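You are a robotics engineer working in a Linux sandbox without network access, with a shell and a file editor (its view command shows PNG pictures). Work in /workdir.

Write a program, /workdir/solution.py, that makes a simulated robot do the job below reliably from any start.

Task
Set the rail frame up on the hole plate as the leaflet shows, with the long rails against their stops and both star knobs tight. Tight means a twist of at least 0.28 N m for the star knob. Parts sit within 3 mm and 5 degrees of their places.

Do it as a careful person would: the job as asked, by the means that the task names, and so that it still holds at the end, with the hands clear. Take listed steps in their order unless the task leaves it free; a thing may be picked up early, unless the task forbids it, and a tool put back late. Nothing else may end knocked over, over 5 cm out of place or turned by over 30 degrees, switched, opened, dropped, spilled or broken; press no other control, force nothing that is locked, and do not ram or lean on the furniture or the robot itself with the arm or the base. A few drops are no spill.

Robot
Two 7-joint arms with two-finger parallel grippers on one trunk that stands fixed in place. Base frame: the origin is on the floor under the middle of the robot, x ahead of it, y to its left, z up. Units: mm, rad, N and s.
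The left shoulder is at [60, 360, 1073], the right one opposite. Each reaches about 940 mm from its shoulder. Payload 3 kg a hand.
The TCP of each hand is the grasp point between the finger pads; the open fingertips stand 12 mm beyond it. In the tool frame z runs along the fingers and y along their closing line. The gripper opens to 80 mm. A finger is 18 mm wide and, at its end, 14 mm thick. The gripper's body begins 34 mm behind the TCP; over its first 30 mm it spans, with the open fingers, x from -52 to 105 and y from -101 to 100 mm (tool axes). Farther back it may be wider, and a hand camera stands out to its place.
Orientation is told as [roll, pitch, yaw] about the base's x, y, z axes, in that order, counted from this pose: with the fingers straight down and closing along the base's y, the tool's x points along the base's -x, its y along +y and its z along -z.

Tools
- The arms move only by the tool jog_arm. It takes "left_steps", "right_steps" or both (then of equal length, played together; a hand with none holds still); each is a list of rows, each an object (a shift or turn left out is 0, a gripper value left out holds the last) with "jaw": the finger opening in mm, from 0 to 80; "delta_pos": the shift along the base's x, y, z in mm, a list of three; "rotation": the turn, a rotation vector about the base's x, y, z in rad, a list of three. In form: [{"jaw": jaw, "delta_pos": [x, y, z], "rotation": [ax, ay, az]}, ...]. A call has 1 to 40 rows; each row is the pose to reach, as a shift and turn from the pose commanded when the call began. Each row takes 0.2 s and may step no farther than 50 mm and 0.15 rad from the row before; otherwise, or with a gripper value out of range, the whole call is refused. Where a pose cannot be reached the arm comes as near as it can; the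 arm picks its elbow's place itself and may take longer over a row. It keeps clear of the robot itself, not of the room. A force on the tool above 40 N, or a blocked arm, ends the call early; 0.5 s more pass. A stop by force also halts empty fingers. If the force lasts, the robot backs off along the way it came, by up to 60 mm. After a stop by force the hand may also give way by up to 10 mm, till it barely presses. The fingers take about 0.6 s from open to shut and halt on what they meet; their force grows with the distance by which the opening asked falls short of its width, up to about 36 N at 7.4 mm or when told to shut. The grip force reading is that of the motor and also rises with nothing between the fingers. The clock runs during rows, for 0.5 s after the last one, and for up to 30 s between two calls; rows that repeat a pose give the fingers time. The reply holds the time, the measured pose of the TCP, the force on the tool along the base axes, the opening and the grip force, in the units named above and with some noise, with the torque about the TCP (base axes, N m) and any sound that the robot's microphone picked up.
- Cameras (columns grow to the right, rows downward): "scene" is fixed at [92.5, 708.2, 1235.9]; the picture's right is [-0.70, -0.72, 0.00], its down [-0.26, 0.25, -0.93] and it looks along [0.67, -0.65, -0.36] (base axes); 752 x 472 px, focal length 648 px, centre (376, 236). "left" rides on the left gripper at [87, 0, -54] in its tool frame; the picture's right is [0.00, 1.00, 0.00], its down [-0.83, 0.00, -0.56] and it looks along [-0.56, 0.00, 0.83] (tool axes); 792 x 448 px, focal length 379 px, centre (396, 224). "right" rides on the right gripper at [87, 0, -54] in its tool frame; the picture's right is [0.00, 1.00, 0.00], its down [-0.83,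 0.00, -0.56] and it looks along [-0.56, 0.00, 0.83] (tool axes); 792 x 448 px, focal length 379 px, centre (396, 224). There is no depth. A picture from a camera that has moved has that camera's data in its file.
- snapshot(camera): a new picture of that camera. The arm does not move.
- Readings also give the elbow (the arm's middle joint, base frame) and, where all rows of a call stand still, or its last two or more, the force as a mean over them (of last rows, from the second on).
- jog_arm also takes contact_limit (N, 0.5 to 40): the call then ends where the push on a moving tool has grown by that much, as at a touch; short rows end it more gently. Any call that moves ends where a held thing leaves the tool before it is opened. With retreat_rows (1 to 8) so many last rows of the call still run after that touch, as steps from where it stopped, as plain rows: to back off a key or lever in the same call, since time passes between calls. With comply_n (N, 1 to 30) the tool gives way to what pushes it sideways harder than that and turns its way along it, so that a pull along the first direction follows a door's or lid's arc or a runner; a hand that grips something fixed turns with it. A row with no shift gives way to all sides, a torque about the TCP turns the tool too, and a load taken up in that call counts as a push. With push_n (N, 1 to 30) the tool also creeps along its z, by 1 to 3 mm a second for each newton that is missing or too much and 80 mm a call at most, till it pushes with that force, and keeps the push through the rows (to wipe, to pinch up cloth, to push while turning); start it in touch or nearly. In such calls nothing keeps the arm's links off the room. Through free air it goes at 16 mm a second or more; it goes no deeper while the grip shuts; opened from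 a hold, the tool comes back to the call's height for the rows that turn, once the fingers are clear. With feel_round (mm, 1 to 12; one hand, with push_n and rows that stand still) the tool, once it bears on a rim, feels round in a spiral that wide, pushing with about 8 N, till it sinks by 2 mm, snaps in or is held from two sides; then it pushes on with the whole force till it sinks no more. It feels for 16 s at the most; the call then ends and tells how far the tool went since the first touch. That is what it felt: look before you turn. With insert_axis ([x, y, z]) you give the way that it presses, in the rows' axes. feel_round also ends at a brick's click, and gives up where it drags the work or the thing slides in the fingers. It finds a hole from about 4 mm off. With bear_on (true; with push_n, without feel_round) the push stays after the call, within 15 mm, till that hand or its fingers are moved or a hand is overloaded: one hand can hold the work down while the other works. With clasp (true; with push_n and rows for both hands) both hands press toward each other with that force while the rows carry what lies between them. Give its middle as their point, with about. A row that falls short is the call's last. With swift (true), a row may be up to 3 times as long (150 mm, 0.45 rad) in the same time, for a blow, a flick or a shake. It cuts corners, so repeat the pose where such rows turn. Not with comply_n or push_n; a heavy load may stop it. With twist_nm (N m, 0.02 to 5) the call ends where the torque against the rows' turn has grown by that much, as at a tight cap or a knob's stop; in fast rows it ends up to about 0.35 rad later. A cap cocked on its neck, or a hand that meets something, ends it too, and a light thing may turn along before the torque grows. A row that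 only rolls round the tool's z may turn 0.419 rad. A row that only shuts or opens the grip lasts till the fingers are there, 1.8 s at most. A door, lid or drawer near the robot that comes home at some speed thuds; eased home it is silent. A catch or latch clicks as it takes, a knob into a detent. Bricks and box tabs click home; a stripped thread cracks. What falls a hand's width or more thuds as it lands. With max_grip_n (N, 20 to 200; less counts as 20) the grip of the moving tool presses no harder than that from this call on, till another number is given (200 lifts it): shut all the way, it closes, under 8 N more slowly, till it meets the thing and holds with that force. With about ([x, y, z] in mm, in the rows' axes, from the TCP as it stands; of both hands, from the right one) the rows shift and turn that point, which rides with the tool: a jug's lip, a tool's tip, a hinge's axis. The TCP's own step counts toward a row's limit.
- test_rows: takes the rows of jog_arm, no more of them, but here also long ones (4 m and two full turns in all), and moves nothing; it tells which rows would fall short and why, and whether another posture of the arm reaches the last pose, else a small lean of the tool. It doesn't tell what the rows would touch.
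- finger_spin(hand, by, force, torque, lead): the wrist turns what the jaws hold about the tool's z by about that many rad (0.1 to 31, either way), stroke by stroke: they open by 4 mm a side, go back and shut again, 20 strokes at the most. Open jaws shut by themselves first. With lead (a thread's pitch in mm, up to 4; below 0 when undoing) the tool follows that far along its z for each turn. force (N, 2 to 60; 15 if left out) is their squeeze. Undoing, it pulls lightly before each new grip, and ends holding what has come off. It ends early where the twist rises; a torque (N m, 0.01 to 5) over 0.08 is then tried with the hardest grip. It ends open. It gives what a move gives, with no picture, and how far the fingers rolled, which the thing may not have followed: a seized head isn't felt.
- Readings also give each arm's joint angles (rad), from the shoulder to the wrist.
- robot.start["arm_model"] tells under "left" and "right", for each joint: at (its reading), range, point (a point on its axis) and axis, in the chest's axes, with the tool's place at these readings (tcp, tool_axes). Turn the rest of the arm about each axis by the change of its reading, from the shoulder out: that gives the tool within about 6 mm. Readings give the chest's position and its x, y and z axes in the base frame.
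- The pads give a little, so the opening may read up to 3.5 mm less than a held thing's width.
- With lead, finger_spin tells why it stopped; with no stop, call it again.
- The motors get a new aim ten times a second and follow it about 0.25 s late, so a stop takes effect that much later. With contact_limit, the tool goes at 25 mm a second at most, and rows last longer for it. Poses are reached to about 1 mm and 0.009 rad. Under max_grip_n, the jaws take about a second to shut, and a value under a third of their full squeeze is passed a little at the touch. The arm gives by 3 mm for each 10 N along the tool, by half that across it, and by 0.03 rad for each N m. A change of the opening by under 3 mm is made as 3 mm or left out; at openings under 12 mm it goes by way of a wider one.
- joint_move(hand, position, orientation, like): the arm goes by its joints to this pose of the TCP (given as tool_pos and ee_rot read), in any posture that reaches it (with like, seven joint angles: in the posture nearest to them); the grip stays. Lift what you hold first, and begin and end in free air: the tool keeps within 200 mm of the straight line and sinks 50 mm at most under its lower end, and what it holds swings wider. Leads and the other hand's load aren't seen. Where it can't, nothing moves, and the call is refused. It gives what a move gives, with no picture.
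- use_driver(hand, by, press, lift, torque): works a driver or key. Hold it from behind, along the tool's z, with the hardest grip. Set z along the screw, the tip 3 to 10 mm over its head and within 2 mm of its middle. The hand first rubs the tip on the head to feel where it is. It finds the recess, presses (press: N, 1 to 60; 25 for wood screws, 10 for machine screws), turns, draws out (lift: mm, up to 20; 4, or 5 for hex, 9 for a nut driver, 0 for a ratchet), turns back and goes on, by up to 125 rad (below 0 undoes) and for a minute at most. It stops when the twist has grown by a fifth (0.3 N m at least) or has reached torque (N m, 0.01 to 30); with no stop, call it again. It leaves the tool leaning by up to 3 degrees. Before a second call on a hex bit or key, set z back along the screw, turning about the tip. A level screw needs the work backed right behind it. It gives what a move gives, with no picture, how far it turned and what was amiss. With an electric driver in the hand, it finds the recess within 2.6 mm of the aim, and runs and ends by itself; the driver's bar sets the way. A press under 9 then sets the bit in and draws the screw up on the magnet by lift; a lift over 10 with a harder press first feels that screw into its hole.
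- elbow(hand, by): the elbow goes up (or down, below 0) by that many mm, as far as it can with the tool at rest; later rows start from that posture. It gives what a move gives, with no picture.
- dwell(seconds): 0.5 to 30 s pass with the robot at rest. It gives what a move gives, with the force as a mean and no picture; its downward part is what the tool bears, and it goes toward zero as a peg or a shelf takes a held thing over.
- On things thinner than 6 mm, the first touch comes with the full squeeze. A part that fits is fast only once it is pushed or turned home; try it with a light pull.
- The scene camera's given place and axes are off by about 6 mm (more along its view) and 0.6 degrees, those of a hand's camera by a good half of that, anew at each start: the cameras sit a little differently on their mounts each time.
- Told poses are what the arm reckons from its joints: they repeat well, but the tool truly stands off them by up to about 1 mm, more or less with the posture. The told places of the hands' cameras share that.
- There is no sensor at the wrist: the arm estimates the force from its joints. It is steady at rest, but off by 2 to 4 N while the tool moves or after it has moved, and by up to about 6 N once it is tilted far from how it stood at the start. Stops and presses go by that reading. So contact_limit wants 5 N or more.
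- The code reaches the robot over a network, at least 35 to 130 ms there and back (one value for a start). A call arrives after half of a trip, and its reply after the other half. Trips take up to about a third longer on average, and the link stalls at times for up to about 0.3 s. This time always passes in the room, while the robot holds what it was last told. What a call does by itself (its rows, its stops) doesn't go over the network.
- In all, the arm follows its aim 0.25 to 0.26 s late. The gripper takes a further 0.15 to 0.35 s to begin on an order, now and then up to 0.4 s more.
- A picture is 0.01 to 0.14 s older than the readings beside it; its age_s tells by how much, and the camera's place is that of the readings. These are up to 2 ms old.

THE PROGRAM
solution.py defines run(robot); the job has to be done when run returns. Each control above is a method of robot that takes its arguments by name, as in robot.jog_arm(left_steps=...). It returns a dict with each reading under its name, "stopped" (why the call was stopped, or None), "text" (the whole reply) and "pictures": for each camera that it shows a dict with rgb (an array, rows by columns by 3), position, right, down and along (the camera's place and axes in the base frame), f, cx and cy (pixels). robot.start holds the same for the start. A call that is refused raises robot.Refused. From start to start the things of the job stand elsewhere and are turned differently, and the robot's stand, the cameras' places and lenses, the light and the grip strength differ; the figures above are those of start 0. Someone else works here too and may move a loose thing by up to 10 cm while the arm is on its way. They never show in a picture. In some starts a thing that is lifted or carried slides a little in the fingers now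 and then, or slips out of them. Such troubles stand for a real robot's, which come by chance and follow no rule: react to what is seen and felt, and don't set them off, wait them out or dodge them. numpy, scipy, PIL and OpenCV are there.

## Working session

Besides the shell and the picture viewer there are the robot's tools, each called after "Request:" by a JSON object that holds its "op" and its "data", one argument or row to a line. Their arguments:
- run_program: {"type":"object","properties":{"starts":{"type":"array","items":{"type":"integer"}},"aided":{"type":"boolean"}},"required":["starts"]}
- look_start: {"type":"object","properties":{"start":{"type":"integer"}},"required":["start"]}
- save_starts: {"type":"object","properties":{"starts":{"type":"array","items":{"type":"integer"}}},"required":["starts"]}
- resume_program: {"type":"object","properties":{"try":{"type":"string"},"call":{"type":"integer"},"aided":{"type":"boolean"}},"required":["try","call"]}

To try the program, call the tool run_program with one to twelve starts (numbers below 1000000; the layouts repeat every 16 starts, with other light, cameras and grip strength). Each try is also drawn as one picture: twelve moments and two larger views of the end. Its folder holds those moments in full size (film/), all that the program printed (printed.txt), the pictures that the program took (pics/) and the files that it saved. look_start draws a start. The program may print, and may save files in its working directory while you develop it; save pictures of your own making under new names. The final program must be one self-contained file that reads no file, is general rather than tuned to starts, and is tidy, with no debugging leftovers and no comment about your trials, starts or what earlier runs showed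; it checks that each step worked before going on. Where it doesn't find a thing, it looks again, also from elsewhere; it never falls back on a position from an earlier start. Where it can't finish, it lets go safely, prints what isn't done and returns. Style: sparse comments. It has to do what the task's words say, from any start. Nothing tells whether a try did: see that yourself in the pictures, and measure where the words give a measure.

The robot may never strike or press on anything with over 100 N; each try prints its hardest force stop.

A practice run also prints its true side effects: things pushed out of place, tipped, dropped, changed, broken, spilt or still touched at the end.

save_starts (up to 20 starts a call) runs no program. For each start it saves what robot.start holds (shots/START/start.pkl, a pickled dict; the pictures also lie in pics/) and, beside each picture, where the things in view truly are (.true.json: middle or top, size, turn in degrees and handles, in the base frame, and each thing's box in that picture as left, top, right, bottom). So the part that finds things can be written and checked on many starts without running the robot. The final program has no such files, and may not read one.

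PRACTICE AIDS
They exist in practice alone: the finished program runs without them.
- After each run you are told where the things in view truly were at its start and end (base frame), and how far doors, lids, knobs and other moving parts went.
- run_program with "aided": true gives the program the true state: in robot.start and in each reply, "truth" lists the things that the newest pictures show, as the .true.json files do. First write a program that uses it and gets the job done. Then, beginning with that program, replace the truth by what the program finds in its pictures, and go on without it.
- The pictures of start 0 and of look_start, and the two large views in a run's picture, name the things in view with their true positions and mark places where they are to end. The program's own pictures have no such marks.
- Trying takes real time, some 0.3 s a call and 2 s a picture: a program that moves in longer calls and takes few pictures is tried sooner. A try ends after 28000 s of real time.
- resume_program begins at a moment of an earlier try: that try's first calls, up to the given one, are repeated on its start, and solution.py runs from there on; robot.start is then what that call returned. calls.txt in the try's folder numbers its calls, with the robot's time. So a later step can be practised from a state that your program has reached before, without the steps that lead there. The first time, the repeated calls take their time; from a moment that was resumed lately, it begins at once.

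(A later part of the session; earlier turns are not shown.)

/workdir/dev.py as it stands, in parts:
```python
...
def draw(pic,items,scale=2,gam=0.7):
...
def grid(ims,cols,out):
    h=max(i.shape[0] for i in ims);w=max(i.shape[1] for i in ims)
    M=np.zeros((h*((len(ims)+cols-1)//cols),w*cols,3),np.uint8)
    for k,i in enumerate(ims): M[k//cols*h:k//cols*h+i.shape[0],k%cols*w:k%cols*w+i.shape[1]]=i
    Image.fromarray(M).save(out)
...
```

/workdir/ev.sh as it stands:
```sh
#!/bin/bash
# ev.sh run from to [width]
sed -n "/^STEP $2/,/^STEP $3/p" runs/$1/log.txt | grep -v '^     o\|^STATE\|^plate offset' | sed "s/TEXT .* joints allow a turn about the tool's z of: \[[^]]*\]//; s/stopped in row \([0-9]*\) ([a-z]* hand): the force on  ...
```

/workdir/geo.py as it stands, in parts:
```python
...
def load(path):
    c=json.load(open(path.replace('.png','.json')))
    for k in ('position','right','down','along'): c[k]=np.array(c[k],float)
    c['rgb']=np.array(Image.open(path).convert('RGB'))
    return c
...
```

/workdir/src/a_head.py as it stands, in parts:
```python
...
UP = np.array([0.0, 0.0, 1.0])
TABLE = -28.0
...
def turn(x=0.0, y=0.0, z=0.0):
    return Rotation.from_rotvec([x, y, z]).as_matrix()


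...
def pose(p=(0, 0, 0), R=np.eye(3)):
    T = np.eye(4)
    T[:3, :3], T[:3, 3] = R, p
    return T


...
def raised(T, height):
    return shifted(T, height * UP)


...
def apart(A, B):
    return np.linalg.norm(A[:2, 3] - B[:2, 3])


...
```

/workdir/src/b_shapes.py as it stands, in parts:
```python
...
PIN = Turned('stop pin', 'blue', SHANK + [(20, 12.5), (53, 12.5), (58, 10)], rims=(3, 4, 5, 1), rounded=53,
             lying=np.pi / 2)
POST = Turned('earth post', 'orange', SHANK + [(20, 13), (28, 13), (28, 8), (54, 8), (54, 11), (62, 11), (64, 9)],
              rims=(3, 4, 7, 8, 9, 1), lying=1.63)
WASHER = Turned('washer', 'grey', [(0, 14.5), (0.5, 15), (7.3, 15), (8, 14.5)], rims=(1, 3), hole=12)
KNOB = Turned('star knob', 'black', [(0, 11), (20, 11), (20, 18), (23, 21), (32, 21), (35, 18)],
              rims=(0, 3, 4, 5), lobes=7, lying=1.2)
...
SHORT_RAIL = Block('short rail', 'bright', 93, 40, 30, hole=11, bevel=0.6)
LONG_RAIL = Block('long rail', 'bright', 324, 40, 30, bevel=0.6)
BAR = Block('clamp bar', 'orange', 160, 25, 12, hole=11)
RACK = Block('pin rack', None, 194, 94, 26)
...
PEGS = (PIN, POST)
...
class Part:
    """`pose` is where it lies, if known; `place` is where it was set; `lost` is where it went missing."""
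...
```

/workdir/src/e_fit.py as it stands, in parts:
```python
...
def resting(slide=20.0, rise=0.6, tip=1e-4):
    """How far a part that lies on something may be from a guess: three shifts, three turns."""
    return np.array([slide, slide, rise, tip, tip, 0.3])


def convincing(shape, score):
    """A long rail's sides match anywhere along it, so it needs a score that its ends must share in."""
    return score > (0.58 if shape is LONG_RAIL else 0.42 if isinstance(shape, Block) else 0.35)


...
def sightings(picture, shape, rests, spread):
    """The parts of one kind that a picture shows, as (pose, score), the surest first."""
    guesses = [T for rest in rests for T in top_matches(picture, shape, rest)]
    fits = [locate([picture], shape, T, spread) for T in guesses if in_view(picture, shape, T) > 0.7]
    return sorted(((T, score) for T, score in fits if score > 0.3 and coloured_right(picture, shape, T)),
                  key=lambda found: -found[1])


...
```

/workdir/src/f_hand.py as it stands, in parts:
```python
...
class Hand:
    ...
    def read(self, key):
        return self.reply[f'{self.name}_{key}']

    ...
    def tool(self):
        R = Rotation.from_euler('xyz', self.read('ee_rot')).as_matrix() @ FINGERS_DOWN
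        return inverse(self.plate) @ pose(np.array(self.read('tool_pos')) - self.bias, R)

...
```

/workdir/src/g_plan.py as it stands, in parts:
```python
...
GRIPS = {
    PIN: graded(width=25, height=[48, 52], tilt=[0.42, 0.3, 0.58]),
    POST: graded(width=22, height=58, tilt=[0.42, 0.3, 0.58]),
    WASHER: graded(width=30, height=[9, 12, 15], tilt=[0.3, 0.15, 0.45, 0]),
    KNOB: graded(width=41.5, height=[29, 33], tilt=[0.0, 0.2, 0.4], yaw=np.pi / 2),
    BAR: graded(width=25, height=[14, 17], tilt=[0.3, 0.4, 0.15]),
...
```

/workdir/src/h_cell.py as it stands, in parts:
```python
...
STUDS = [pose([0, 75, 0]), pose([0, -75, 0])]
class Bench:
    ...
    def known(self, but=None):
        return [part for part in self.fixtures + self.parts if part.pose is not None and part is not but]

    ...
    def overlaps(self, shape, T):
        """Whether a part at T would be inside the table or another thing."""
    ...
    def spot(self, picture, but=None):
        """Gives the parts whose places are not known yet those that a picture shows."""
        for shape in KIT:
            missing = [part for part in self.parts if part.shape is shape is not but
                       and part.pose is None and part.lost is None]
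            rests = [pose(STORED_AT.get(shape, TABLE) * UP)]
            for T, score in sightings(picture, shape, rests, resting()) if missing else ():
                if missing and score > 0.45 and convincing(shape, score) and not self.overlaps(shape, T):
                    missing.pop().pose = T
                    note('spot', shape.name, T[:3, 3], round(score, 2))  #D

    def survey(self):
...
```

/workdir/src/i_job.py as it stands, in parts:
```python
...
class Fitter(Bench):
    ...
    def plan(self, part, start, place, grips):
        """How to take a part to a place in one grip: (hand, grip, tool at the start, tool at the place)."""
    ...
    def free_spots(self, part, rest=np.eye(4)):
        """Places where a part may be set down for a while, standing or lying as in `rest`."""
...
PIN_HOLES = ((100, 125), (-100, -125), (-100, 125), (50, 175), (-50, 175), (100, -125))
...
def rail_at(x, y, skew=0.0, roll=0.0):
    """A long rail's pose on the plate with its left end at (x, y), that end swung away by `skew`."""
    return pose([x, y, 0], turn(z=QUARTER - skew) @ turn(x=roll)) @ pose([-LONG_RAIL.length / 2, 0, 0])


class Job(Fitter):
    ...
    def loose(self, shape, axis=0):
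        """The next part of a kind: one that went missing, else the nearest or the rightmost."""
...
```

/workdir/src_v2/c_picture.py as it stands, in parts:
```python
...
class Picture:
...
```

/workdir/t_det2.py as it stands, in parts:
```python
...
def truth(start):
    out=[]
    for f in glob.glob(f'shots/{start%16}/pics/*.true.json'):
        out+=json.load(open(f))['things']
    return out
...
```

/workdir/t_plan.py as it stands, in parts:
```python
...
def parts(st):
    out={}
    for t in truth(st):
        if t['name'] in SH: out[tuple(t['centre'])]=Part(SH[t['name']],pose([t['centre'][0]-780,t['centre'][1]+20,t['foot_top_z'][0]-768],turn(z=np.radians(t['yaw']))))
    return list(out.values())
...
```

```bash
            raise Trouble('not seen in place: ' + ', '.join(part.shape.name for part in doubtful))

    def stand_down(self):
        """Leaves both hands empty and clear of the work."""
        for hand in (self.left, self.right):
            for action in (self.put_aside, self.lower_and_open, Hand.park):
                if hand.part or action is Hand.park:
                    try:
                        action(hand)
                    except (Trouble, hand.robot.Refused) as trouble:
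                        print(f'While clearing away: {trouble}.')

    def lower_and_open(self, hand):
        hand.feel_to(raised(hand.tool, TABLE - hand.tool[2, 3]))
        self.let_go(hand)
E
cat > src/z_run.py <<'E'


def run(robot):
    job = Job(robot)
    steps = job.steps()
    try:
        while steps:
            note('STEP', steps[0][0], round(max(job.right.reply['clock'], job.left.reply['clock'])))  #D
            job.persist(*steps[0][1:])
            save_state(job, '%02d' % (len(job.steps()) - len(steps)))  #D
            steps.pop(0)
        print('The rail frame is set up, and both star knobs are tight.')
    except (Trouble, robot.Refused) as trouble:
        print(f'Stopped: {trouble}. Not done: {", ".join(step[0] for step in steps)}.')
    job.stand_down()
E
rm src/y_run.py src/y_r2.py src/y_r3.py
python - <<'E'
f='/workdir/src/x_debug.py'
s=open(f).read()
s=s.replace("parts=[(p.pose, p.placed) for p in job.parts])","parts=[(p.pose, p.place) for p in job.parts])").replace("""    for p, (T, placed) in zip(job.parts, state['parts']):
        p.pose, p.placed = T, placed""","""    for p, (T, place) in zip(job.parts, state['parts']):
        p.pose, p.place = T, (T if place is True else None if place is False else place)""")
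open(f,'w').write(s)
E
cat > build.sh <<'E'
#!/bin/bash
# build.sh [runfile] : development build; build.sh final : the program without debugging lines
cd /workdir/src
if [ "$1" = final ]; then cat [a-w]_*.py z_run.py | grep -v '#D$' > ../solution.py
else cat [a-w]_*.py x_debug.py ${1:-z_run.py} > ../solution.py; fi
python -m pyflakes ../solution.py 2>/dev/null; python -c "compile(open('../solution.py').read(),'s','exec')"
E
./build.sh; ls runs/013_start204/pics | head -30; cat t_det2.py | head -30
```

```text
000_left.json
000_left.png
000_right.json
000_right.png
000_scene.json
000_scene.png
003_right.json
003_right.png
006_right.json
006_right.png
008_right.json
008_right.png
011_right.json
011_right.png
013_right.json
013_right.png
016_right.json
016_right.png
018_right.json
018_right.png
022_right.json
022_right.png
024_right.json
024_right.png
027_right.json
027_right.png
029_right.json
029_right.png
035_left.json
035_left.png
from dev import *
import pickle
NAME={'stop pin':'stop pin','earth post':'earth post','star knob':'star knob','long rail':'long frame rail','short rail':'short frame rail','clamp bar':'clamp bar','washer':'thrust washer','pin rack':'x'}
def truth(start):
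    out=[]
    for f in glob.glob(f'shots/{start%16}/pics/*.true.json'):
        out+=json.load(open(f))['things']
    return out
if __name__=='__main__':
  rows=[];ims=[]
  for st in (100,101,102,104,107,109,111,114):
    run=f'runs/008_start{st}';c=cals(run);tr=truth(st)
    for h,kinds in (('left',[(PIN,-20),(POST,-20),(KNOB,-26),(LONG_RAIL,-26),(RACK,-26),(SHORT_RAIL,-26),(WASHER,-26)]),('right',[(SHORT_RAIL,-26),(BAR,-16),(WASHER,-16),(LONG_RAIL,-26),(KNOB,-26),(POST,-20)])):
        for f in sorted(glob.glob(run+f'/pics/*{h}.png'))[-2:]:
            pic=Picture(geo.load(f),80,*c[h])
            for shape,dz in kinds:
                seen=[]
                for T,s in sightings(pic,shape,dz):
                    if any(apart(T,U)<10 for U in seen): continue
                    seen.append(T)
                    d=min([np.hypot(*(np.array(t['centre'][:2])-[780,-20]-T[:2,3])) for t in tr if t['name']==NAME[shape.name]]+[999])
                    rows.append((shape.name,st,f[-13:-4],d,s,in_view(pic,shape,T),*T[:2,3]))
                    if shape is RACK and len(seen)==1 and '041' in f: ims.append(draw(pic,[(shape,T,'%.2f'%s)],1)[:,200:650])
  grid(ims,4,'tmp/s.png')
  for k in dict.fromkeys(r[0] for r in rows):
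    A=np.array([r[3:] for r in rows if r[0]==k]);t=A[:,0]<5
    if t.any(): print(k,t.sum(),'d',np.percentile(A[t,0],[50,100]),'score',np.sort(A[t,1])[:4],np.median(A[t,1]).round(2))
    F=[r for r in rows if r[0]==k and r[3]>=5];F.sort(key=lambda r:-r[4])
    for r in F[:(14 if k=='star knob' else 4)]: print('     F',k,r[1],r[2],np.array(r[3:]))
```

```bash
cd /workdir && cat > t_rack.py <<'E'
from dev import *
ims=[]
for run in sorted(glob.glob('runs/013_*')):
    st=pickle.load(open(run+'/state_00.pkl','rb'))
    plate,mount,bias=st['hands']['left']
    fs=sorted(glob.glob(run+'/pics/*left.png'))[7:10]
    out=[]
    for f in fs:
        pic=Picture(geo.load(f),80,mount,plate)
        s=sightings(pic,RACK,[pose(TABLE*UP)],resting())
        out.append([(T[:2,3].round(0).tolist(),round(float(sc),2)) for T,sc in s[:2]])
        if f==fs[1]: ims.append(draw(pic,[(RACK,T,'%.2f'%sc) for T,sc in s[:1]],1)[:,150:650])
    pins=np.array([T[:2,3] for T,_ in st['parts'][8:15] if T is not None])
    print(run[-3:],pins.mean(0),out)
grid(ims,4,'tmp/s.png')
E
python t_rack.py
```

```text
193 [ 13.03 281.18] [[([23.0, 286.0], 0.69), ([79.0, 102.0], 0.41)], [([23.0, 286.0], 0.68), ([-79.0, 102.0], 0.44)], [([-114.0, -78.0], 0.45), ([-275.0, 157.0], 0.35)]]
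196 [ 48.3  282.89] [[([60.0, 282.0], 0.64), ([135.0, 252.0], 0.4)], [([-211.0, 280.0], 0.48), ([2.0, 305.0], 0.45)], [([-300.0, 162.0], 0.34)]]
197 [ 11.47 297.65] [[([21.0, 304.0], 0.7), ([78.0, 103.0], 0.41)], [([21.0, 304.0], 0.71), ([-78.0, 102.0], 0.43)], [([-175.0, -53.0], 0.38), ([-67.0, 251.0], 0.32)]]
198 [  9.63 273.5 ] [[([21.0, 274.0], 0.64), ([-37.0, 290.0], 0.49)], [([21.0, 274.0], 0.82), ([-78.0, 102.0], 0.43)], [([-62.0, 248.0], 0.35), ([-292.0, 160.0], 0.32)]]
199 [-38.7  291.41] [[([-27.0, 297.0], 0.71), ([-45.0, 293.0], 0.42)], [([-29.0, 298.0], 0.72), ([-6.0, 303.0], 0.49)], [([-172.0, -25.0], 0.37), ([-80.0, 248.0], 0.32)]]
200 [-57.66 299.98] [[([-47.0, 304.0], 0.85), ([-27.0, 304.0], 0.51)], [([-47.0, 303.0], 0.85), ([-23.0, 303.0], 0.52)], [([-77.0, 303.0], 0.5), ([-116.0, 303.0], 0.42)]]
202 [  9.34 288.61] [[([21.0, 289.0], 0.64), ([-60.0, 316.0], 0.43)], [([21.0, 289.0], 0.91), ([-81.0, 102.0], 0.41)], [([-87.0, 247.0], 0.34), ([-193.0, -38.0], 0.33)]]
203 [-18.39 291.48] [[([-7.0, 294.0], 0.55), ([78.0, 103.0], 0.42)], [([-8.0, 294.0], 0.8), ([26.0, 290.0], 0.55)], [([-282.0, -72.0], 0.47), ([-52.0, 344.0], 0.31)]]
204 [-17.3  291.93] [[([-7.0, 298.0], 0.64), ([-23.0, 294.0], 0.43)], [([-8.0, 298.0], 0.67), ([-78.0, 102.0], 0.43)], [([-77.0, 248.0], 0.37), ([-174.0, -58.0], 0.31)]]
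205 [-29.31 287.95] [[([-18.0, 292.0], 0.78), ([-33.0, 292.0], 0.43)], [([-19.0, 292.0], 0.76), ([9.0, 292.0], 0.47)], [([-77.0, 289.0], 0.38)]]
206 [-25.11 307.26] [[([-14.0, 312.0], 0.65), ([-30.0, 310.0], 0.46)], [([-15.0, 312.0], 0.91), ([13.0, 315.0], 0.54)], [([-88.0, 305.0], 0.42), ([-311.0, 158.0], 0.36)]]
207 [ 20.7  299.38] [[([32.0, 300.0], 0.62), ([78.0, 103.0], 0.42)], [([-79.0, 103.0], 0.46), ([-29.0, 153.0], 0.42)], [([-93.0, 153.0], 0.31), ([-82.0, 103.0], 0.31)]]
```

```bash
cd /workdir && cat > t_plan3.py <<'E'
from dev import *
from t_det2 import truth
class Rb: start={}
SH={'stop pin':PIN,'earth post':POST,'star knob':KNOB,'long frame rail':LONG_RAIL,'short frame rail':SHORT_RAIL,'clamp bar':BAR,'thrust washer':WASHER}
def mk(st):
    job=Job(Rb)
    for h in (job.left,job.right): h.plate=pose([780,-20,768])
    out={}
    for t in truth(st):
        if t['name'] in SH: out[tuple(t['centre'])]=Part(SH[t['name']],pose([t['centre'][0]-780,t['centre'][1]+20,t['foot_top_z'][0]-768],turn(z=np.radians(t['yaw']))))
    job.parts=list(out.values())
    pegs=[p for p in job.parts if p.shape is PIN]
    c=np.mean([p.pose[:3,3] for p in pegs],0); R=pegs[0].pose[:3,:3]@turn(z=np.pi/2)
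    job.parts.append(Part(RACK,pose([*(c+25*R[:,0]*np.sign(R[0,0]))[:2],TABLE],R)))
    return job
if __name__=='__main__':
  for st in range(16):
    job=mk(st);out=[];t0=time.time()
    todo=[(PIN,pose([*xy,-20]),0) for xy in PIN_HOLES]+[(POST,pose([0,-175,-20]),0)]+[(SHORT_RAIL,s,0) for s in STUDS]+[(LONG_RAIL,rail_at(75.9,8,0.067),1),(LONG_RAIL,rail_at(-68.1,147.5),0)]+[(BAR,raised(s,30),0) for s in STUDS]+[(WASHER,raised(s,42),0) for s in STUDS]+[(KNOB,raised(s,63),0) for s in STUDS]
    for shape,place,axis in todo:
        if not [p for p in job.parts if p.shape is shape and p.place is None]: out.append('no '+shape.name); continue
        part=job.loose(shape,axis)
        grips=[g for g in GRIPS[shape] if g.square and (shape is not KNOB or g.tool[2,2]<-0.999)]
        if not job.plan(part,part.pose,place,grips):
            sp=[s for s in job.free_spots(part) if job.plan(part,part.pose,s,GRIPS[shape]) and job.plan(part,s,place,grips)]
            if sp:
                g=job.plan(part,part.pose,sp[0],GRIPS[shape])[1]
                out.append('%s relay%s %s'%(shape.name.split()[0],'' if g.square else '(rolled)',sp[0][:2,3].astype(int)))
            else: out.append('%s NUDGE'%shape.name)
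        part.pose=part.place=rail_at(67.5,162.5) if axis else place
    print(st,round(time.time()-t0),out,flush=True)
E
python t_plan3.py
```

```text
0 5 ['stop relay [-100  -25]', 'earth relay [-100  -25]', 'no star knob']
1 7 ['stop relay [-100  -25]', 'earth relay [-100  -25]', 'short rail NUDGE', 'long rail NUDGE', 'no star knob']
2 5 ['stop relay [-100  -25]', 'earth relay [-100  -25]', 'no star knob']
3 5 ['stop relay [-100  -25]', 'earth relay [-100  -25]', 'no star knob']
4 7 ['stop relay [-100  -25]', 'earth relay [-100  -25]', 'short rail NUDGE', 'short relay(rolled) [-70   0]', 'no star knob']
5 5 ['stop relay [-100  -25]', 'earth relay [-100  -25]', 'no star knob']
6 5 ['stop relay [-100  -25]', 'earth relay [-100  -25]', 'no star knob']
7 6 ['stop relay [-100  -25]', 'earth relay [-100  -25]', 'no star knob']
8 6 ['stop relay [-100  -25]', 'earth relay [-100  -25]', 'no star knob']
9 6 ['stop relay [-100  -25]', 'earth relay [-100  -25]', 'no star knob']
10 5 ['stop relay [-100  -25]', 'earth relay [-100  -25]', 'short relay [-70   0]', 'no star knob']
11 5 ['stop relay [-100  -25]', 'earth relay [-100  -25]', 'no star knob']
12 5 ['stop relay [-100  -25]', 'earth relay [-100  -25]', 'no star knob']
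13 6 ['stop relay [-100  -25]', 'earth relay [-100  -25]', 'short relay [-70   0]', 'no star knob']
14 5 ['stop relay [-100  -25]', 'earth relay [-100  -25]', 'short relay [-182  -10]', 'no star knob']
15 5 ['stop relay [-100  -25]', 'earth relay [-100  -25]', 'no star knob']
```

```bash
cd /workdir && python - <<'E'
def sub(f,a,b):
    s=open(f).read(); assert s.count(a)==1,(f,a,s.count(a)); open(f,'w').write(s.replace(a,b))
sub('src/h_cell.py','''            for T, score in sightings(picture, shape, rests, resting()) if missing else ():
                if missing and score > 0.45 and convincing(shape, score) and not self.overlaps(shape, T):
''','''            for T, score in sightings(picture, shape, rests, resting()) if missing else ():
                if shape is RACK and sum(part.shape in PEGS and apart(part.pose, T) < 85 for part in self.known()) < 5:
                    continue
                if missing and score > 0.45 and convincing(shape, score) and not self.overlaps(shape, T):
''')
E
./build.sh
```

```text
(no output)
```

Request:
{"op": "run_program", "data": {
  "starts": [193,196,204],
  "aided": true
}}

```text
start 193: the program ran to its end; ended at 609 s after 333 calls; force stops 0; side effects: none; picture: runs/017_start193/film.png
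truly, at the start (base frame, mm): stop pin middle [726.0, 282.0, 775.0], turned -84.0 degrees; stop pin middle [732.0, 233.0, 775.0], turned -84.0 degrees; stop pin middle [776.0, 288.0, 775.0], turned -84.0 degrees; stop pin middle [781.0, 238.0, 775.0], turned -84.0 degrees; stop pin middle [826.0, 293.0, 775.0], turned -84.0 degrees; stop pin middle [831.0, 243.0, 775.0], turned -84.0 degrees; earth post middle [881.0, 249.0, 778.0], turned -84.0 degrees; long frame rail middle [622.0, 153.0, 755.0], turned -89.0 degrees; short frame rail middle [676.0, -299.0, 755.0], turned -2.0 degrees; clamp bar middle [810.0, -372.0, 756.0], turned 3.0 degrees; thrust washer middle [675.0, -379.0, 754.0], turned -87.0 degrees; long frame rail middle [584.0, -207.0, 755.0], turned -93.0 degrees; short frame rail middle [853.0, -250.0, 755.0], turned -13.0 degrees; clamp bar middle [813.0, -427.0, 756.0], turned 3.0 degrees; thrust washer middle [678.0, -434.0, 754.0], turned -87.0 degrees; star knob middle [611.0, 371.0, 757.0], turned -54.0 degrees
truly, at the end (base frame, mm): stop pin middle [880.0, 104.0, 777.0], turned -105.0 degrees; stop pin middle [732.0, 233.0, 775.0], turned -84.0 degrees; stop pin middle [680.0, -145.0, 777.0], turned -102.0 degrees; stop pin middle [680.0, 105.0, 777.0], turned -105.0 degrees; stop pin middle [826.0, 293.0, 775.0], turned -81.0 degrees; stop pin middle [831.0, 243.0, 775.0], turned -84.0 degrees; earth post middle [881.0, 249.0, 778.0], turned -84.0 degrees; long frame rail middle [622.0, 153.0, 755.0], turned -89.0 degrees; short frame rail middle [676.0, -299.0, 755.0], turned -2.0 degrees; long frame rail middle [584.0, -207.0, 755.0], turned -93.0 degrees; star knob middle [611.0, 371.0, 757.0], turned -54.0 degrees; star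 knob middle [846.0, 421.0, 757.0], turned -80.0 degrees
Setback: the stop pin slipped out of the fingers.
Stopped: the stop pin was not found. Not done: stop pin 4, stop pin 5, stop pin 6, earth post, left short rail, right short rail, far long rail, near long rail, long rails against their stops, left clamp bar, right clamp bar, left washer, right washer, long rails still against their stops, left star knob, right star knob, the last check.

start 196: the program crashed; ended at 997 s after 460 calls; force stops 0; side effects: none; picture: runs/017_start196/film.png
truly, at the start (base frame, mm): stop pin middle [780.0, 313.0, 775.0], turned -112.0 degrees; stop pin middle [761.0, 267.0, 775.0], turned -112.0 degrees; stop pin middle [826.0, 294.0, 775.0], turned -112.0 degrees; stop pin middle [808.0, 248.0, 775.0], turned -112.0 degrees; stop pin middle [873.0, 275.0, 775.0], turned -112.0 degrees; stop pin middle [854.0, 229.0, 775.0], turned -112.0 degrees; earth post middle [900.0, 210.0, 778.0], turned -112.0 degrees; long frame rail middle [591.0, 196.0, 755.0], turned -83.0 degrees; short frame rail middle [700.0, -248.0, 755.0], turned 0.0 degrees; clamp bar middle [834.0, -421.0, 756.0], turned -26.0 degrees; thrust washer middle [713.0, -361.0, 754.0], turned -116.0 degrees; long frame rail middle [611.0, -183.0, 755.0], turned -90.0 degrees; short frame rail middle [843.0, -259.0, 755.0], turned 23.0 degrees; clamp bar middle [810.0, -470.0, 756.0], turned -26.0 degrees; thrust washer middle [689.0, -410.0, 754.0], turned -116.0 degrees; star knob middle [681.0, 343.0, 757.0], turned -112.0 degrees
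truly, at the end (base frame, mm): stop pin middle [680.0, -146.0, 777.0], turned -142.0 degrees; stop pin middle [880.0, 105.0, 777.0], turned -144.0 degrees; stop pin middle [680.0, 105.0, 777.0], turned -142.0 degrees; stop pin middle [880.0, -146.0, 777.0], turned -147.0 degrees; stop pin middle [730.0, 155.0, 777.0], turned -133.0 degrees; earth post middle [780.0, -195.0, 780.0], turned -142.0 degrees; long frame rail middle [712.0, -20.0, 783.0], turned -90.0 degrees; short frame rail middle [780.0, 55.0, 783.0], turned -1.0 degrees; clamp bar middle [780.0, -95.0, 804.0], turned 0.0 degrees; long frame rail middle [848.0, -19.0, 783.0], turned -90.0 degrees; short frame rail middle [780.0, -95.0, 783.0], turned 0.0 degrees; clamp bar middle [781.0, 55.0, 804.0], turned 0.0 degrees; thrust washer middle [780.0, 54.0, 814.0], turned -85.0 degrees; star knob middle [780.0, 55.0, 835.0], turned 144.0 degrees; star knob middle [795.0, 405.0, 757.0], turned -55.0 degrees; pin block middle [840.0, 262.0, 753.0], turned -112.0 degrees
Traceback (most recent call last):
  File "solution.py", line 1614, in run
    job.persist(*steps[0][1:])
    ~~~~~~~~~~~^^^^^^^^^^^^^^^
  File "solution.py", line 1361, in persist
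    return step(*arguments)
  File "solution.py", line 1463, in set_knob
    part = next((part for part in self.placed(KNOB) if apart(part.place, stud) < 1), None) or self.start_knob(stud)
                                                                                              ~~~~~~~~~~~~~~~^^^^^^
  File "solution.py", line 1481, in start_knob
    hand, put = self.fetch(part, place, upright=True)
                ~~~~~~~~~~^^^^^^^^^^^^^^^^^^^^^^^^^^^
  File "solution.py", line 1168, in fetch
    if not plan and not self.relay(part, GRIPS[part.shape], lambda T: self.plan(part, T, place, grips)):
                        ~~~~~~~~~~^^^^^^^^^^^^^^^^^^^^^^^^^^^^^^^^^^^^^^^^^^^^^^^^^^^^^^^^^^^^^^^^^^^^^
  File "solution.py", line 1184, in relay
    for spot in self.free_spots(part, rest):
                ~~~~~~~~~~~~~~~^^^^^^^^^^^^
  File "solution.py", line 1177, in free_spots
    levels = [(-182, y, TABLE) for y in (-10, -70, 50, -130, 110)] + [(-70, 0, 0)] * (part.shape.length < 100)
                                                                     ~~~~~~~~~~~~~~^~~~~~~~~~~~~~~~~~~~~~~~~~~
TypeError: can't multiply sequence by non-int of type 'numpy.bool'

start 204: the program crashed; ended at 965 s after 459 calls; force stops 0; side effects: none; picture: runs/017_start204/film.png
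truly, at the start (base frame, mm): stop pin middle [694.0, 285.0, 775.0], turned -77.0 degrees; stop pin middle [705.0, 236.0, 775.0], turned -77.0 degrees; stop pin middle [742.0, 296.0, 775.0], turned -77.0 degrees; stop pin middle [754.0, 247.0, 775.0], turned -77.0 degrees; stop pin middle [791.0, 307.0, 775.0], turned -77.0 degrees; stop pin middle [802.0, 259.0, 775.0], turned -77.0 degrees; earth post middle [851.0, 270.0, 778.0], turned -77.0 degrees; long frame rail middle [627.0, 182.0, 755.0], turned -88.0 degrees; short frame rail middle [675.0, -283.0, 755.0], turned -5.0 degrees; clamp bar middle [812.0, -392.0, 756.0], turned 1.0 degrees; thrust washer middle [677.0, -393.0, 754.0], turned -89.0 degrees; long frame rail middle [577.0, -198.0, 755.0], turned -91.0 degrees; short frame rail middle [792.0, -275.0, 755.0], turned 16.0 degrees; clamp bar middle [813.0, -447.0, 756.0], turned 1.0 degrees; thrust washer middle [678.0, -448.0, 754.0], turned -89.0 degrees; star knob middle [687.0, 394.0, 757.0], turned -76.0 degrees
truly, at the end (base frame, mm): stop pin middle [880.0, 105.0, 777.0], turned -89.0 degrees; stop pin middle [680.0, -146.0, 777.0], turned -100.0 degrees; stop pin middle [680.0, 105.0, 777.0], turned -144.0 degrees; stop pin middle [830.0, 155.0, 777.0], turned -86.0 degrees; stop pin middle [730.0, 155.0, 777.0], turned -133.0 degrees; stop pin middle [880.0, -145.0, 777.0], turned -115.0 degrees; earth post middle [780.0, -195.0, 780.0], turned -100.0 degrees; long frame rail middle [712.0, -20.0, 783.0], turned -90.0 degrees; short frame rail middle [780.0, 55.0, 783.0], turned 0.0 degrees; clamp bar middle [780.0, 55.0, 804.0], turned 0.0 degrees; thrust washer middle [780.0, -95.0, 814.0], turned -68.0 degrees; long frame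 rail middle [848.0, -19.0, 783.0], turned 90.0 degrees; short frame rail middle [780.0, -95.0, 783.0], turned 0.0 degrees; clamp bar middle [781.0, -95.0, 804.0], turned 0.0 degrees; thrust washer middle [780.0, 55.0, 814.0], turned -44.0 degrees; star knob middle [780.0, 55.0, 835.0], turned 175.0 degrees
Setback: the earth post slipped out of the fingers.
Setback: the earth post slipped out of the fingers.
Traceback (most recent call last):
  File "solution.py", line 1614, in run
    job.persist(*steps[0][1:])
    ~~~~~~~~~~~^^^^^^^^^^^^^^^
  File "solution.py", line 1361, in persist
    return step(*arguments)
  File "solution.py", line 1463, in set_knob
    part = next((part for part in self.placed(KNOB) if apart(part.place, stud) < 1), None) or self.start_knob(stud)
                                                                                              ~~~~~~~~~~~~~~~^^^^^^
  File "solution.py", line 1481, in start_knob
    hand, put = self.fetch(part, place, upright=True)
                ~~~~~~~~~~^^^^^^^^^^^^^^^^^^^^^^^^^^^
  File "solution.py", line 1168, in fetch
    if not plan and not self.relay(part, GRIPS[part.shape], lambda T: self.plan(part, T, place, grips)):
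                        ~~~~~~~~~~^^^^^^^^^^^^^^^^^^^^^^^^^^^^^^^^^^^^^^^^^^^^^^^^^^^^^^^^^^^^^^^^^^^^^
  File "solution.py", line 1184, in relay
    for spot in self.free_spots(part, rest):
                ~~~~~~~~~~~~~~~^^^^^^^^^^^^
  File "solution.py", line 1177, in free_spots
    levels = [(-182, y, TABLE) for y in (-10, -70, 50, -130, 110)] + [(-70, 0, 0)] * (part.shape.length < 100)
                                                                     ~~~~~~~~~~~~~~^~~~~~~~~~~~~~~~~~~~~~~~~~~
TypeError: can't multiply sequence by non-int of type 'numpy.bool'
```

```bash
cd /workdir && sed -i 's/\[(-70, 0, 0)\] \* (part.shape.length < 100)/[(-70, 0, 0)] * int(part.shape.length < 100)/' src/i_job.py && ./ev.sh 017_start193 'stop pin 4' zzz 200 | grep -v ' jog ' | head -50; ./ev.sh 017_start193 'stop pin 4' zzz 200 | head -16;  grep ^spot runs/017_start193/log.txt
```

```text
STEP stop pin 4 222
refind stop pin [ 45.52 313.51 -22.1 ] [ 0.29 -0.23 -0.05] 0.76 True
 | stopped in row 5 (left hand): the held thing left the tool; the commanded pose is now the measured one
SETBACK the stop pin slipped out of the fingers
refind stop pin [ 50.99 263.72 -22.08] [ 0.39 -0.36 0. ] 0.83 True
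refind earth post [100.68 269.27 -22.05] [ 0.42 -0.24 -0.04] 0.71 True
refind star knob [ 65.92 441.44 -28.17] [ 0.51 0.03 -0.07] 0.55 True
refind pin rack [ 23.28 286.06 -27.96] [ 0.4 -0.28 0.03] 0.84 True
examine stop pin [-48.51 253.01 -22.08] -> [-48.53 252.94 -22.06] axis [ 0. -0. 1.] 0.79 [np.True_, np.True_, np.True_] True
examine stop pin [ 45.76 313.14 -22.03] -> [ 45.6 313.09 -21.93] axis [ 0. -0. 1.] 0.73 [np.True_, np.True_, np.True_] True
examine stop pin [ 48.78 313.7 55.13] -> [ 45.79 313.2 50.62] axis [-0.01 -0. -1. ] 0.49 [np.True_, np.True_, np.True_] True
refind stop pin [ 50.84 263.7 -22.15] [-0.16 -0.02 -0.07] 0.79 True
refind earth post [100.64 269.29 -22.04] [-0.04 0.02 0.01] 0.84 True
refind star knob [ 65.76 441.38 -28.22] [-0.16 -0.06 -0.05] 0.6 True
refind pin rack [ 23.25 286.05 -27.93] [-0.02 -0. 0.03] 0.83 True
examine stop pin [99.62 80.35 7.65] -> [99.94 76.6 3.52] axis [-0.01 1. 0.05] 0.31 [np.True_, np.True_, np.True_] True
examine stop pin [-37.87 258.53 56.42] -> [-47.77 253.11 43.64] axis [-0.03 -0. -1. ] 0.39 [np.True_, np.True_, np.True_] True
examine stop pin [-20.83 263.55 84.87] -> [-23.31 262.5 80.2 ] axis [-0.12 -0.1 -0.99] 0.22 [np.True_, np.False_, np.True_] False
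refind stop pin [ 50.72 263.7 -22.18] [-0.11 -0. -0.04] 0.72 True
refind star knob [-169.69 391.85 -28.12] [-0.43 0.14 -0.06] 0.7 True
refind star knob [ 65.61 441.37 -28.29] [-0.15 -0.01 -0.06] 0.65 True
examine stop pin [ 33.65 272.6 88.9 ] -> [ 30.64 274.41 99.58] axis [ 0.1 0.06 -0.99] 0.22 [np.True_, np.False_, np.False_] False
examine stop pin [ 28.58 311.37 92.63] -> [ 23.79 310.89 110.98] axis [ 0.06 0.11 -0.99] 0.21 [np.True_, np.False_, np.False_] False
examine stop pin [ 30.78 321.37 31.63] -> [ 27.43 326.27 31.48] axis [ 0.01 -0.26 0.96] 0.22 [np.True_, np.False_, np.False_] False
refind stop pin [ 50.79 263.62 -22.21] [ 0.06 -0.08 -0.03] 0.87 True
refind earth post [100.43 269.29 -22.09] [-0.21 -0. -0.05] 0.82 True
refind star knob [ 65.56 441.14 -28.32] [-0.06 -0.22 -0.04] 0.8 True
examine stop pin [ 50.61 339.17 -1.69] -> [ 50.09 337.67 -2.08] axis [0.08 0.11 0.99] 0.24 [np.True_, np.False_, np.False_] False
examine stop pin [113.4 249.01 12.96] -> [113.48 251.64 15.61] axis [-0.99 -0.09 -0.08] 0.25 [np.True_, np.False_, np.False_] False
examine stop pin [-33.75 274.16 10.44] -> [-39.2 265.78 -0.28] axis [-0.58 -0.81 -0.05] 0.33 [np.True_, np.True_, np.True_] False
refind stop pin [ 50.68 264.19 -22.28] [-0.1 0.57 -0.07] 0.78 True
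refind earth post [100.47 269.45 -22.19] [ 0.04 0.16 -0.1 ] 0.71 True
examine stop pin [ 60.3 237.86 32.53] -> [ 59.03 239.78 29.76] axis [ 0.02 -0.07 1. ] 0.28 [np.True_, np.True_, np.False_] False
examine stop pin [ 71. 264.29 40.3 ] -> [ 69.77 270.48 31.41] axis [-0.49 0.87 -0.09] 0.23 [np.True_, np.True_, np.True_] False
examine stop pin [-22.14 233.13 -0.93] -> [-16.53 230.58 9.57] axis [ 0.03 -0.05 1. ] 0.23 [np.True_, np.False_, np.False_] False
refind stop pin [ 50.73 263.59 -22.33] [ 0.05 -0.6 -0.04] 0.88 True
refind star knob [-169.58 391.58 -28.11] [ 0.12 -0.26 0.01] 0.67 True
refind star knob [ 65.42 441.36 -28.37] [-0.14 0.21 -0.05] 0.61 True
examine stop pin [ 38.34 324.59 55.84] -> [ 42.88 319.78 49.44] axis [ 0.05 -0.14 -0.99] 0.33 [np.True_, np.True_, np.True_] True
examine stop pin [-48.04 280.76 11.79] -> [-48.66 284.64 27.41] axis [ 0.01 -0.98 -0.18] 0.3 [np.True_, np.False_, np.True_] False
examine stop pin [ 29.14 287.08 42.96] -> [ 32.11 279.66 29.27] axis [0.95 0.28 0.12] 0.18 [np.True_, np.False_, np.False_] False
refind stop pin [ 50.73 264.03 -22.43] [ 0. 0.43 -0.1 ] 0.79 True
refind star knob [-169.51 392.47 -28.14] [ 0.06 0.89 -0.03] 0.71 True
examine stop pin [-44.92 231.99 85.17] -> [-44.93 233.89 80.94] axis [-0.03 0.19 -0.98] 0.31 [np.True_, np.True_, np.True_] False
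examine stop pin [-44.37 229.15 28.12] -> [-45.22 230.33 23.7 ] axis [0. 0. 1.] 0.24 [np.True_, np.True_, np.False_] False
examine stop pin [-104.79 174.7 43.97] -> [-103.44 173.76 41.29] axis [ 0.16 -0.98 0.14] 0.24 [np.True_, np.True_, np.False_] False
refind long rail [-158.5 173.62 -28.09] [-0.07 0.06 0.02] 0.95 True
refind star knob [-169.29 391.72 -28.18] [ 0.22 -0.75 -0.04] 0.65 True
examine stop pin [-57.15 255.87 54.92] -> [-51.79 254.02 50.67] axis [ 0.07 -0.02 -1. ] 0.39 [np.True_, np.True_, np.True_] True
examine stop pin [-68.91 263.86 85.63] -> [-71.64 265.42 93. ] axis [ 0.02 -0.13 -0.99] 0.23 [np.True_, np.False_, np.False_] False
STEP stop pin 4 222
 224.5 l jog 3 [-100.39 125.07 135.33] F [-0.6, 0.6, -0.1] jaw 35.8 0.1 
 227.1 l jog 10 [ 45.55 314.25 67.53] F [0.3, 2.8, 0.8] jaw 35.8 0.1 
refind stop pin [ 45.52 313.51 -22.1 ] [ 0.29 -0.23 -0.05] 0.76 True
 228.8 l jog 4 [ 45.42 313.46 46.14] F [2.0, 1.9, -0.5] jaw 35.8 0.1 
 230.6 l jog 6 c9.0 [ 45.32 313.56 25.34] F [-0.8, 2.8, 0.5] jaw 35.8 0.2 
 231.8 l jog 2 [ 45.32 313.86 25.44] F [-0.8, 3.5, 0.6] jaw 24.5 33.1 
 233.6 l jog 5 [ 45.92 313.46 53.34] F [0.3, 2.6, -0.9] jaw 0.0 25.4 stopped in row 5 (left hand): the held thing left the tool; the commanded pose is now the measured one 
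 | stopped in row 5 (left hand): the held thing left the tool; the commanded pose is now the measured one
SETBACK the stop pin slipped out of the fingers
 234.8 l jog 3 [ 45.82 313.56 134.74] F [-1.8, 2.3, -1.7] jaw 0.0 25.8 
 236.1 l jog 3 [ 15.92 313.2 190.34] F [-0.1, 1.6, -0.2] jaw 79.9 0.1 
refind stop pin [ 50.99 263.72 -22.08] [ 0.39 -0.36 0. ] 0.83 True
refind earth post [100.68 269.27 -22.05] [ 0.42 -0.24 -0.04] 0.71 True
refind star knob [ 65.92 441.44 -28.17] [ 0.51 0.03 -0.07] 0.55 True
refind pin rack [ 23.28 286.06 -27.96] [ 0.4 -0.28 0.03] 0.84 True
spot short rail [  73.16 -230.27  -27.83] 0.91
spot short rail [-103.96 -278.97  -27.93] 0.83
spot clamp bar [  29.91 -351.92  -17.96] 0.82
spot clamp bar [  32.9  -406.83  -17.98] 0.8
spot washer [-103.99 -359.79  -17.99] 0.47
spot long rail [-195.43 -187.03  -27.86] 0.77
spot washer [-102.25 -414.58  -18.  ] 0.61
spot stop pin [-54.34 302.95 -22.07] 0.9
spot stop pin [ -4.57 308.33 -22.06] 0.87
spot stop pin [  0.85 258.68 -22.05] 0.87
spot stop pin [ 50.6  264.08 -22.08] 0.86
spot stop pin [ 45.23 313.74 -22.05] 0.67
spot earth post [100.27 269.51 -22.01] 0.7
spot star knob [ 65.41 441.41 -28.1 ] 0.57
spot pin rack [ 22.87 286.34 -28.  ] 0.7
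spot long rail [-158.43  173.56  -28.11] 0.85
spot star knob [-169.26  391.7   -28.07] 0.57
```

```bash
cd /workdir && ./ev.sh 017_start204 'earth post' 'left short' 200 | grep -v ' jog ' ; ./ev.sh 017_start204 'sliding\|far long rail' 'left clamp' 160 | tail -75; ./ev.sh 017_start204 'long rails still' zzz 160 | grep -v ' jog '
```

```text
STEP earth post 264
refind earth post [ 70.7 290.01 -22.34] [-0.2 -0.41 -0.39] 0.65 True
 | stopped in row 5 (left hand): the held thing left the tool; the commanded pose is now the measured one
SETBACK the earth post slipped out of the fingers
refind star knob [ 64.28 418.46 -28.13] [-0.09 0.14 -0.07] 0.52 True
refind pin rack [ -7.48 297.55 -27.1 ] [ 0.06 -0.23 0.35] 0.99 True
examine earth post [ 70.91 290.5 -22.06] -> [ 70.79 290.44 -22.52] axis [0. 0. 1.] 0.62 [np.True_, np.True_, np.True_] False
refind earth post [ 70.31 290.38 -22.78] [-0.48 -0.06 -0.26] 0.65 True
grip earth post [-0.38 0.15 0.78] [ 5.07 -5.01 0.02] 0.67 0.7
refind earth post [-99.5 -24.98 -19.92] [0.5 0.02 0.08] 0.65 True
refind earth post [-100.12 -25.72 -19.87] [-0.62 -0.74 0.06] 0.69 True
 | stopped in row 5 (right hand): the held thing left the tool; the commanded pose is now the measured one
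SETBACK the earth post slipped out of the fingers
refind short rail [-105.2 -262.32 -28.25] [-1.39 0.55 -0.22] 0.8 True
refind short rail [ 10.96 -253.36 -28.08] [-1.78 1.07 -0.18] 0.79 True
examine earth post [-100.72 -25.79 -21.95] -> [-100.45 -25.83 -20.74] axis [0. 0. 1.] 0.61 [np.True_, np.True_, np.True_] False
refind earth post [-100.6 -26.01 -20.62] [-0.16 -0.18 0.12] 0.69 True
grip earth post [0.1 0.27 0.26] [-6.01 -0.85 -0.03] 0.76 0.79
sits earth post [ 0.1 0.08 -0.38] 0 0.67
STEP left short rail 378
 435.1 r jog 3 [-11.91 -75.31 134.52] F [0.7, 0.5, 1.1] jaw 50.8 0.0 
 439.9 r jog 21 [-201.86 -178.13 41.82] F [-1.0, 2.0, 1.3] jaw 50.8 0.0 
refind long rail [-203.56 -178.51 -27.81] [-1.44 0.03 0.07] 0.73 True
 441.4 r jog 4 [-203.39 -178.36 19.93] F [-0.3, 1.1, 2.1] jaw 50.8 0.2 
 443.0 r jog 5 c9.0 [-204.19 -178.96 0.33] F [-1.0, 0.7, 1.5] jaw 50.8 0.1 
 444.4 r jog 2 [-204.39 -179.07 0.43] F [-1.9, 0.2, 1.7] jaw 40.0 27.2 
 445.9 r jog 5 [-203.59 -178.86 27.53] F [1.4, 1.8, -3.1] jaw 40.0 27.8 
 453.3 r jog 34 [ 64.88 -153.51 77.53] F [-0.7, -0.1, -2.0] jaw 40.0 28.0 
grip long rail [ 0. 0.33 -0. ] [ 0.28 -5.14 -2.76] 0.84 0.87
 454.8 r jog 2 [ 65.44 -152.97 70.67] F [-1.1, 0.4, -0.7] jaw 40.0 28.2 
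 456.8 r jog 7 c9.0 [ 64.74 -152.48 59.97] F [-0.4, 0.7, -1.8] jaw 40.0 28.0 
 459.5 r jog 11 c9.0 [ 65.64 -152.57 28.87] F [0.9, -1.1, 0.2] jaw 40.0 27.5 
 460.9 r jog 2 [ 65.64 -152.57 28.97] F [-0.1, -0.9, 2.9] jaw 50.8 0.0 
 462.5 r jog 5 [ 65.94 -152.87 71.07] F [-0.8, 0.0, 1.4] jaw 50.8 0.1 
sits long rail [ 0.82 -0.36 1.05] 0 0.86
 463.8 r jog 3 [ 65.27 -152.86 135.3 ] F [0.0, -0.4, 2.9] jaw 50.8 0.1 
 466.2 r jog 9 [ 55.58 -303.92 69.5 ] F [0.1, 0.0, 2.7] jaw 50.8 0.1 
refind long rail [ 67.02 -153.35 0.26] [1.96 0.28 0.26] 0.85 True
 467.7 r jog 4 [ 56.44 -304.82 48.07] F [-0.2, -0.1, 3.5] jaw 50.8 0.0 
 469.3 r jog 5 c9.0 [ 57.23 -303.22 28.77] F [0.1, 0.2, 3.1] jaw 50.8 0.0 
 470.7 r jog 2 [ 57.33 -303.22 28.87] F [0.5, -0.3, 3.1] jaw 40.0 27.9 
 474.0 r jog 14 c9.0 [ 65. -242.48 29.27] F [-0.5, -0.6, 3.2] jaw 40.0 27.7 
 476.4 r jog 9 c9.0 [ 68.51 -207.26 29.37] F [-0.9, -0.6, 2.2] jaw 40.0 28.1 
 479.4 r jog 12 c9.0 [ 67.24 -156.16 29.27] F [-0.7, -1.7, 2.0] jaw 40.0 27.7 
 482.4 r jog 12 c8 [ 68.1 -149.66 29.27] F [-1.0, -7.7, 3.3] jaw 40.0 28.1 
 484.6 r jog 2 [ 68.3 -150.16 29.47] F [0.2, -2.2, 3.1] jaw 50.8 0.1 
 486.1 r jog 5 [ 67.08 -146.26 70.97] F [-1.0, -0.2, 2.7] jaw 50.8 0.1 
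end at [66.96 0.58 1. ]
STEP near long rail 486
 491.7 r jog 19 [-309.87 -490.4 259.87] F [-0.6, -0.2, 1.7] jaw 50.8 0.0 
 499.9 l jog 38 [-153.3 222.75 41.92] F [1.0, 1.2, 0.5] jaw 50.4 0.1 
refind long rail [-153. 202.69 -27.67] [-0.09 -0. 0.32] 0.94 True
 501.4 l jog 4 [-153.55 222.69 20.3 ] F [1.0, -1.5, -0.3] jaw 50.4 0.1 
 503.0 l jog 5 c9.0 [-153.85 221.99 0.6 ] F [0.9, -0.5, 0.7] jaw 50.4 0.1 
 504.9 l jog 2 [-153.95 222.38 0.5 ] F [1.2, -1.1, 1.3] jaw 40.0 28.3 
 506.5 l jog 5 [-153.85 222.49 27.6 ] F [-0.3, -0.4, -4.0] jaw 40.0 27.9 
 509.8 l jog 14 [-68.27 5.5 77.8 ] F [0.0, -0.5, -2.5] jaw 40.0 27.9 
grip long rail [-0.02 0.11 -2.93] [ 0.09 21. -4.84] 0.63 0.86
 511.3 l jog 2 [-68.09 5.32 72.51] F [1.2, 0.9, -3.5] jaw 40.0 27.9 
 513.1 l jog 6 c9.0 [-67.89 5.12 63.81] F [1.2, 0.2, -2.6] jaw 40.0 27.8 
 515.9 l jog 11 c9.0 [-67.99 5.02 31.71] F [-0.6, -0.5, -0.3] jaw 40.0 28.1 
 517.2 l jog 4 [-67.8 13.22 32.01] F [0.9, -0.1, -2.7] jaw 40.0 27.8 
 520.9 l jog 14 c8 [-68.21 20.82 32.51] F [2.3, -1.0, -4.2] jaw 40.0 28.3 TOUCH14
 522.2 l jog 2 [-68.21 20.82 32.61] F [0.5, 0.4, -0.6] jaw 50.8 0.1 
 523.8 l jog 5 [-68.11 21.32 74.41] F [0.7, -1.2, -1.7] jaw 50.8 0.0 
end at [-67.96 0.83 1.56]
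STEP long rails against their stops 524
 532.6 l jog 36 [-310.62 489.91 260.01] F [0.6, -1.6, -1.0] jaw 50.8 0.0 
 541.3 r jog 40 [-74.14 -86.42 167.97] F [-0.1, 0.8, -0.6] jaw 80.0 0.2 
 543.7 r jog 9 [-29.75 -9.98 149.77] F [-0.5, 1.2, 2.6] jaw 80.0 0.0 
sits long rail [-0.05 0.28 0.19] 0 0.83
sits long rail [-0.4 0.38 0.03] 2 0.75
 546.3 r jog 9 [ -67.47 -185.51 57.65] F [0.9, 0.5, 1.5] jaw 0.0 22.1 
 548.3 r jog 7 c9.0 [ -67.67 -185.81 31.45] F [0.4, 0.5, 2.4] jaw 0.0 21.6 
 553.9 r jog 25 c10 [ -67.33 -174.81 32.05] F [-0.8, -4.5, 1.5] jaw 0.0 21.5 
 555.5 r jog 5 [ -67.49 -183.41 31.85] F [-0.1, 1.4, 1.2] jaw 0.0 21.7 
 557.0 r jog 5 [ -68.08 -183.51 134.75] F [-0.3, -0.9, 1.5] jaw 0.0 22.1 
 559.2 r jog 8 [ 67.83 -185.78 56.55] F [0.1, 0.0, 1.0] jaw 0.0 21.9 
 561.0 r jog 6 c9.0 [ 68.13 -185.98 32.85] F [0.5, -1.1, 2.7] jaw 0.0 22.2 
 566.6 r jog 25 c10 [ 67.07 -174.29 32.15] F [0.7, -3.9, 1.2] jaw 0.0 22.1 
 568.1 r jog 5 [ 67.32 -184.18 31.75] F [0.5, 1.1, 1.1] jaw 0.0 22.2 
 569.7 r jog 5 [ 67.12 -183.79 134.45] F [0.7, 0.6, 1.1] jaw 0.0 21.8 
 574.1 r jog 19 [ -0.03 -25.65 51.65] F [-0.2, 0.6, 1.1] jaw 60.0 0.0 
 576.1 r jog 7 c9.0 [ -0.14 -24.75 25.45] F [-1.4, 0.1, 1.8] jaw 60.0 0.1 
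 579.2 r jog 13 c10 [ -4.74 -25.07 25.95] F [3.4, -1.1, 0.4] jaw 59.2 0.0 
 580.4 r jog 3 [ -2.34 -24.86 26.15] F [-0.8, -0.3, 2.3] jaw 60.0 0.1 
 581.4 r jog 2 [ -0.14 -24.45 50.55] F [0.3, 0.8, 2.6] jaw 60.0 0.0 
 583.1 r jog 6 c9.0 [ 0.47 -25.64 26.55] F [0.6, 0.6, 1.8] jaw 60.0 0.0 
 586.0 r jog 12 c10 [ 3.56 -24.73 25.85] F [-3.6, -1.9, 1.7] jaw 59.6 0.1 TOUCH12
 587.2 r jog 3 [ 0.96 -25.34 26.05] F [-0.6, 0.5, 0.6] jaw 60.0 0.0 
 588.8 r jog 5 [ 0.66 -24.54 134.65] F [-0.2, 0.3, 1.8] jaw 60.0 0.1 
 593.2 r jog 19 [-29.92 -10.51 150.45] F [0.7, 0.7, 2.1] jaw 80.0 0.1 
sits long rail [-0.06 -0.28 0.34] -1 0.83
sits long rail [0.16 0.46 0.18] 2 0.83
STEP left clamp bar 593
STEP long rails still against their stops 722
sits long rail [-0.12 -0.27 0.06] -1 0.83
sits long rail [ 0.14 0.47 -0.09] 0 0.8
STEP left star knob 725
refind star knob [-93.7 414.1 -28.3] [-0.72 -0.65 -0.23] 0.68 True
grip star knob [0.27 0.14 0.26] [ 2.29 -12.16 -0.65] 0.6 0.63
knob base [-0.64 74.58 62.27]
 826.4 l fin 0 {'by': 14, 'force': 20, 'torque': 0.5, 'lead': 1.5} [-0.14 75.05 87.99] F [0.7, 0.4, -1.4] jaw 61.6 0.0 
 TEXT fingers rolled: 13.998 | strokes: 6
knob [ 0.1 74.73 55.43] 0.339 0.6 [0. 0. 0.]
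 883.8 l fin 0 {'by': 14, 'force': 20, 'torque': 0.5, 'lead': 1.5} [ 0.67 75.11 81.46] F [0.2, -0.6, 0.7] jaw 61.6 0.1 
 TEXT fingers rolled: 13.998 | strokes: 6
knob [-0.52 74.6 52.2 ] 0.679 0.64 [-0.2 -0.16 0. ]
 939.4 l fin 0 {'by': 14, 'force': 20, 'torque': 0.5, 'lead': 1.5} [ 0.05 74.85 79.36] F [-0.3, 0.6, -0.2] jaw 61.6 0.1 the twist at the wrist rose to the torqu
 TEXT fingers rolled: 10.315 | strokes: 6 | stopped: the twist at the wrist rose to the torque asked for
knob [ 0.14 74.78 49.88] 0.761 0.59 [0. 0. 0.]
 twist [0.15, 0.65, 0.45]
knob [ 0.07 74.65 49.85] 0.602 0.56 [0. 0. 0.]
 twist [0.03, -0.08, 0.67]
knob [ 0.05 74.84 49.48] 0.605 0.54 [0. 0. 0.]
STEP right star knob 964
```

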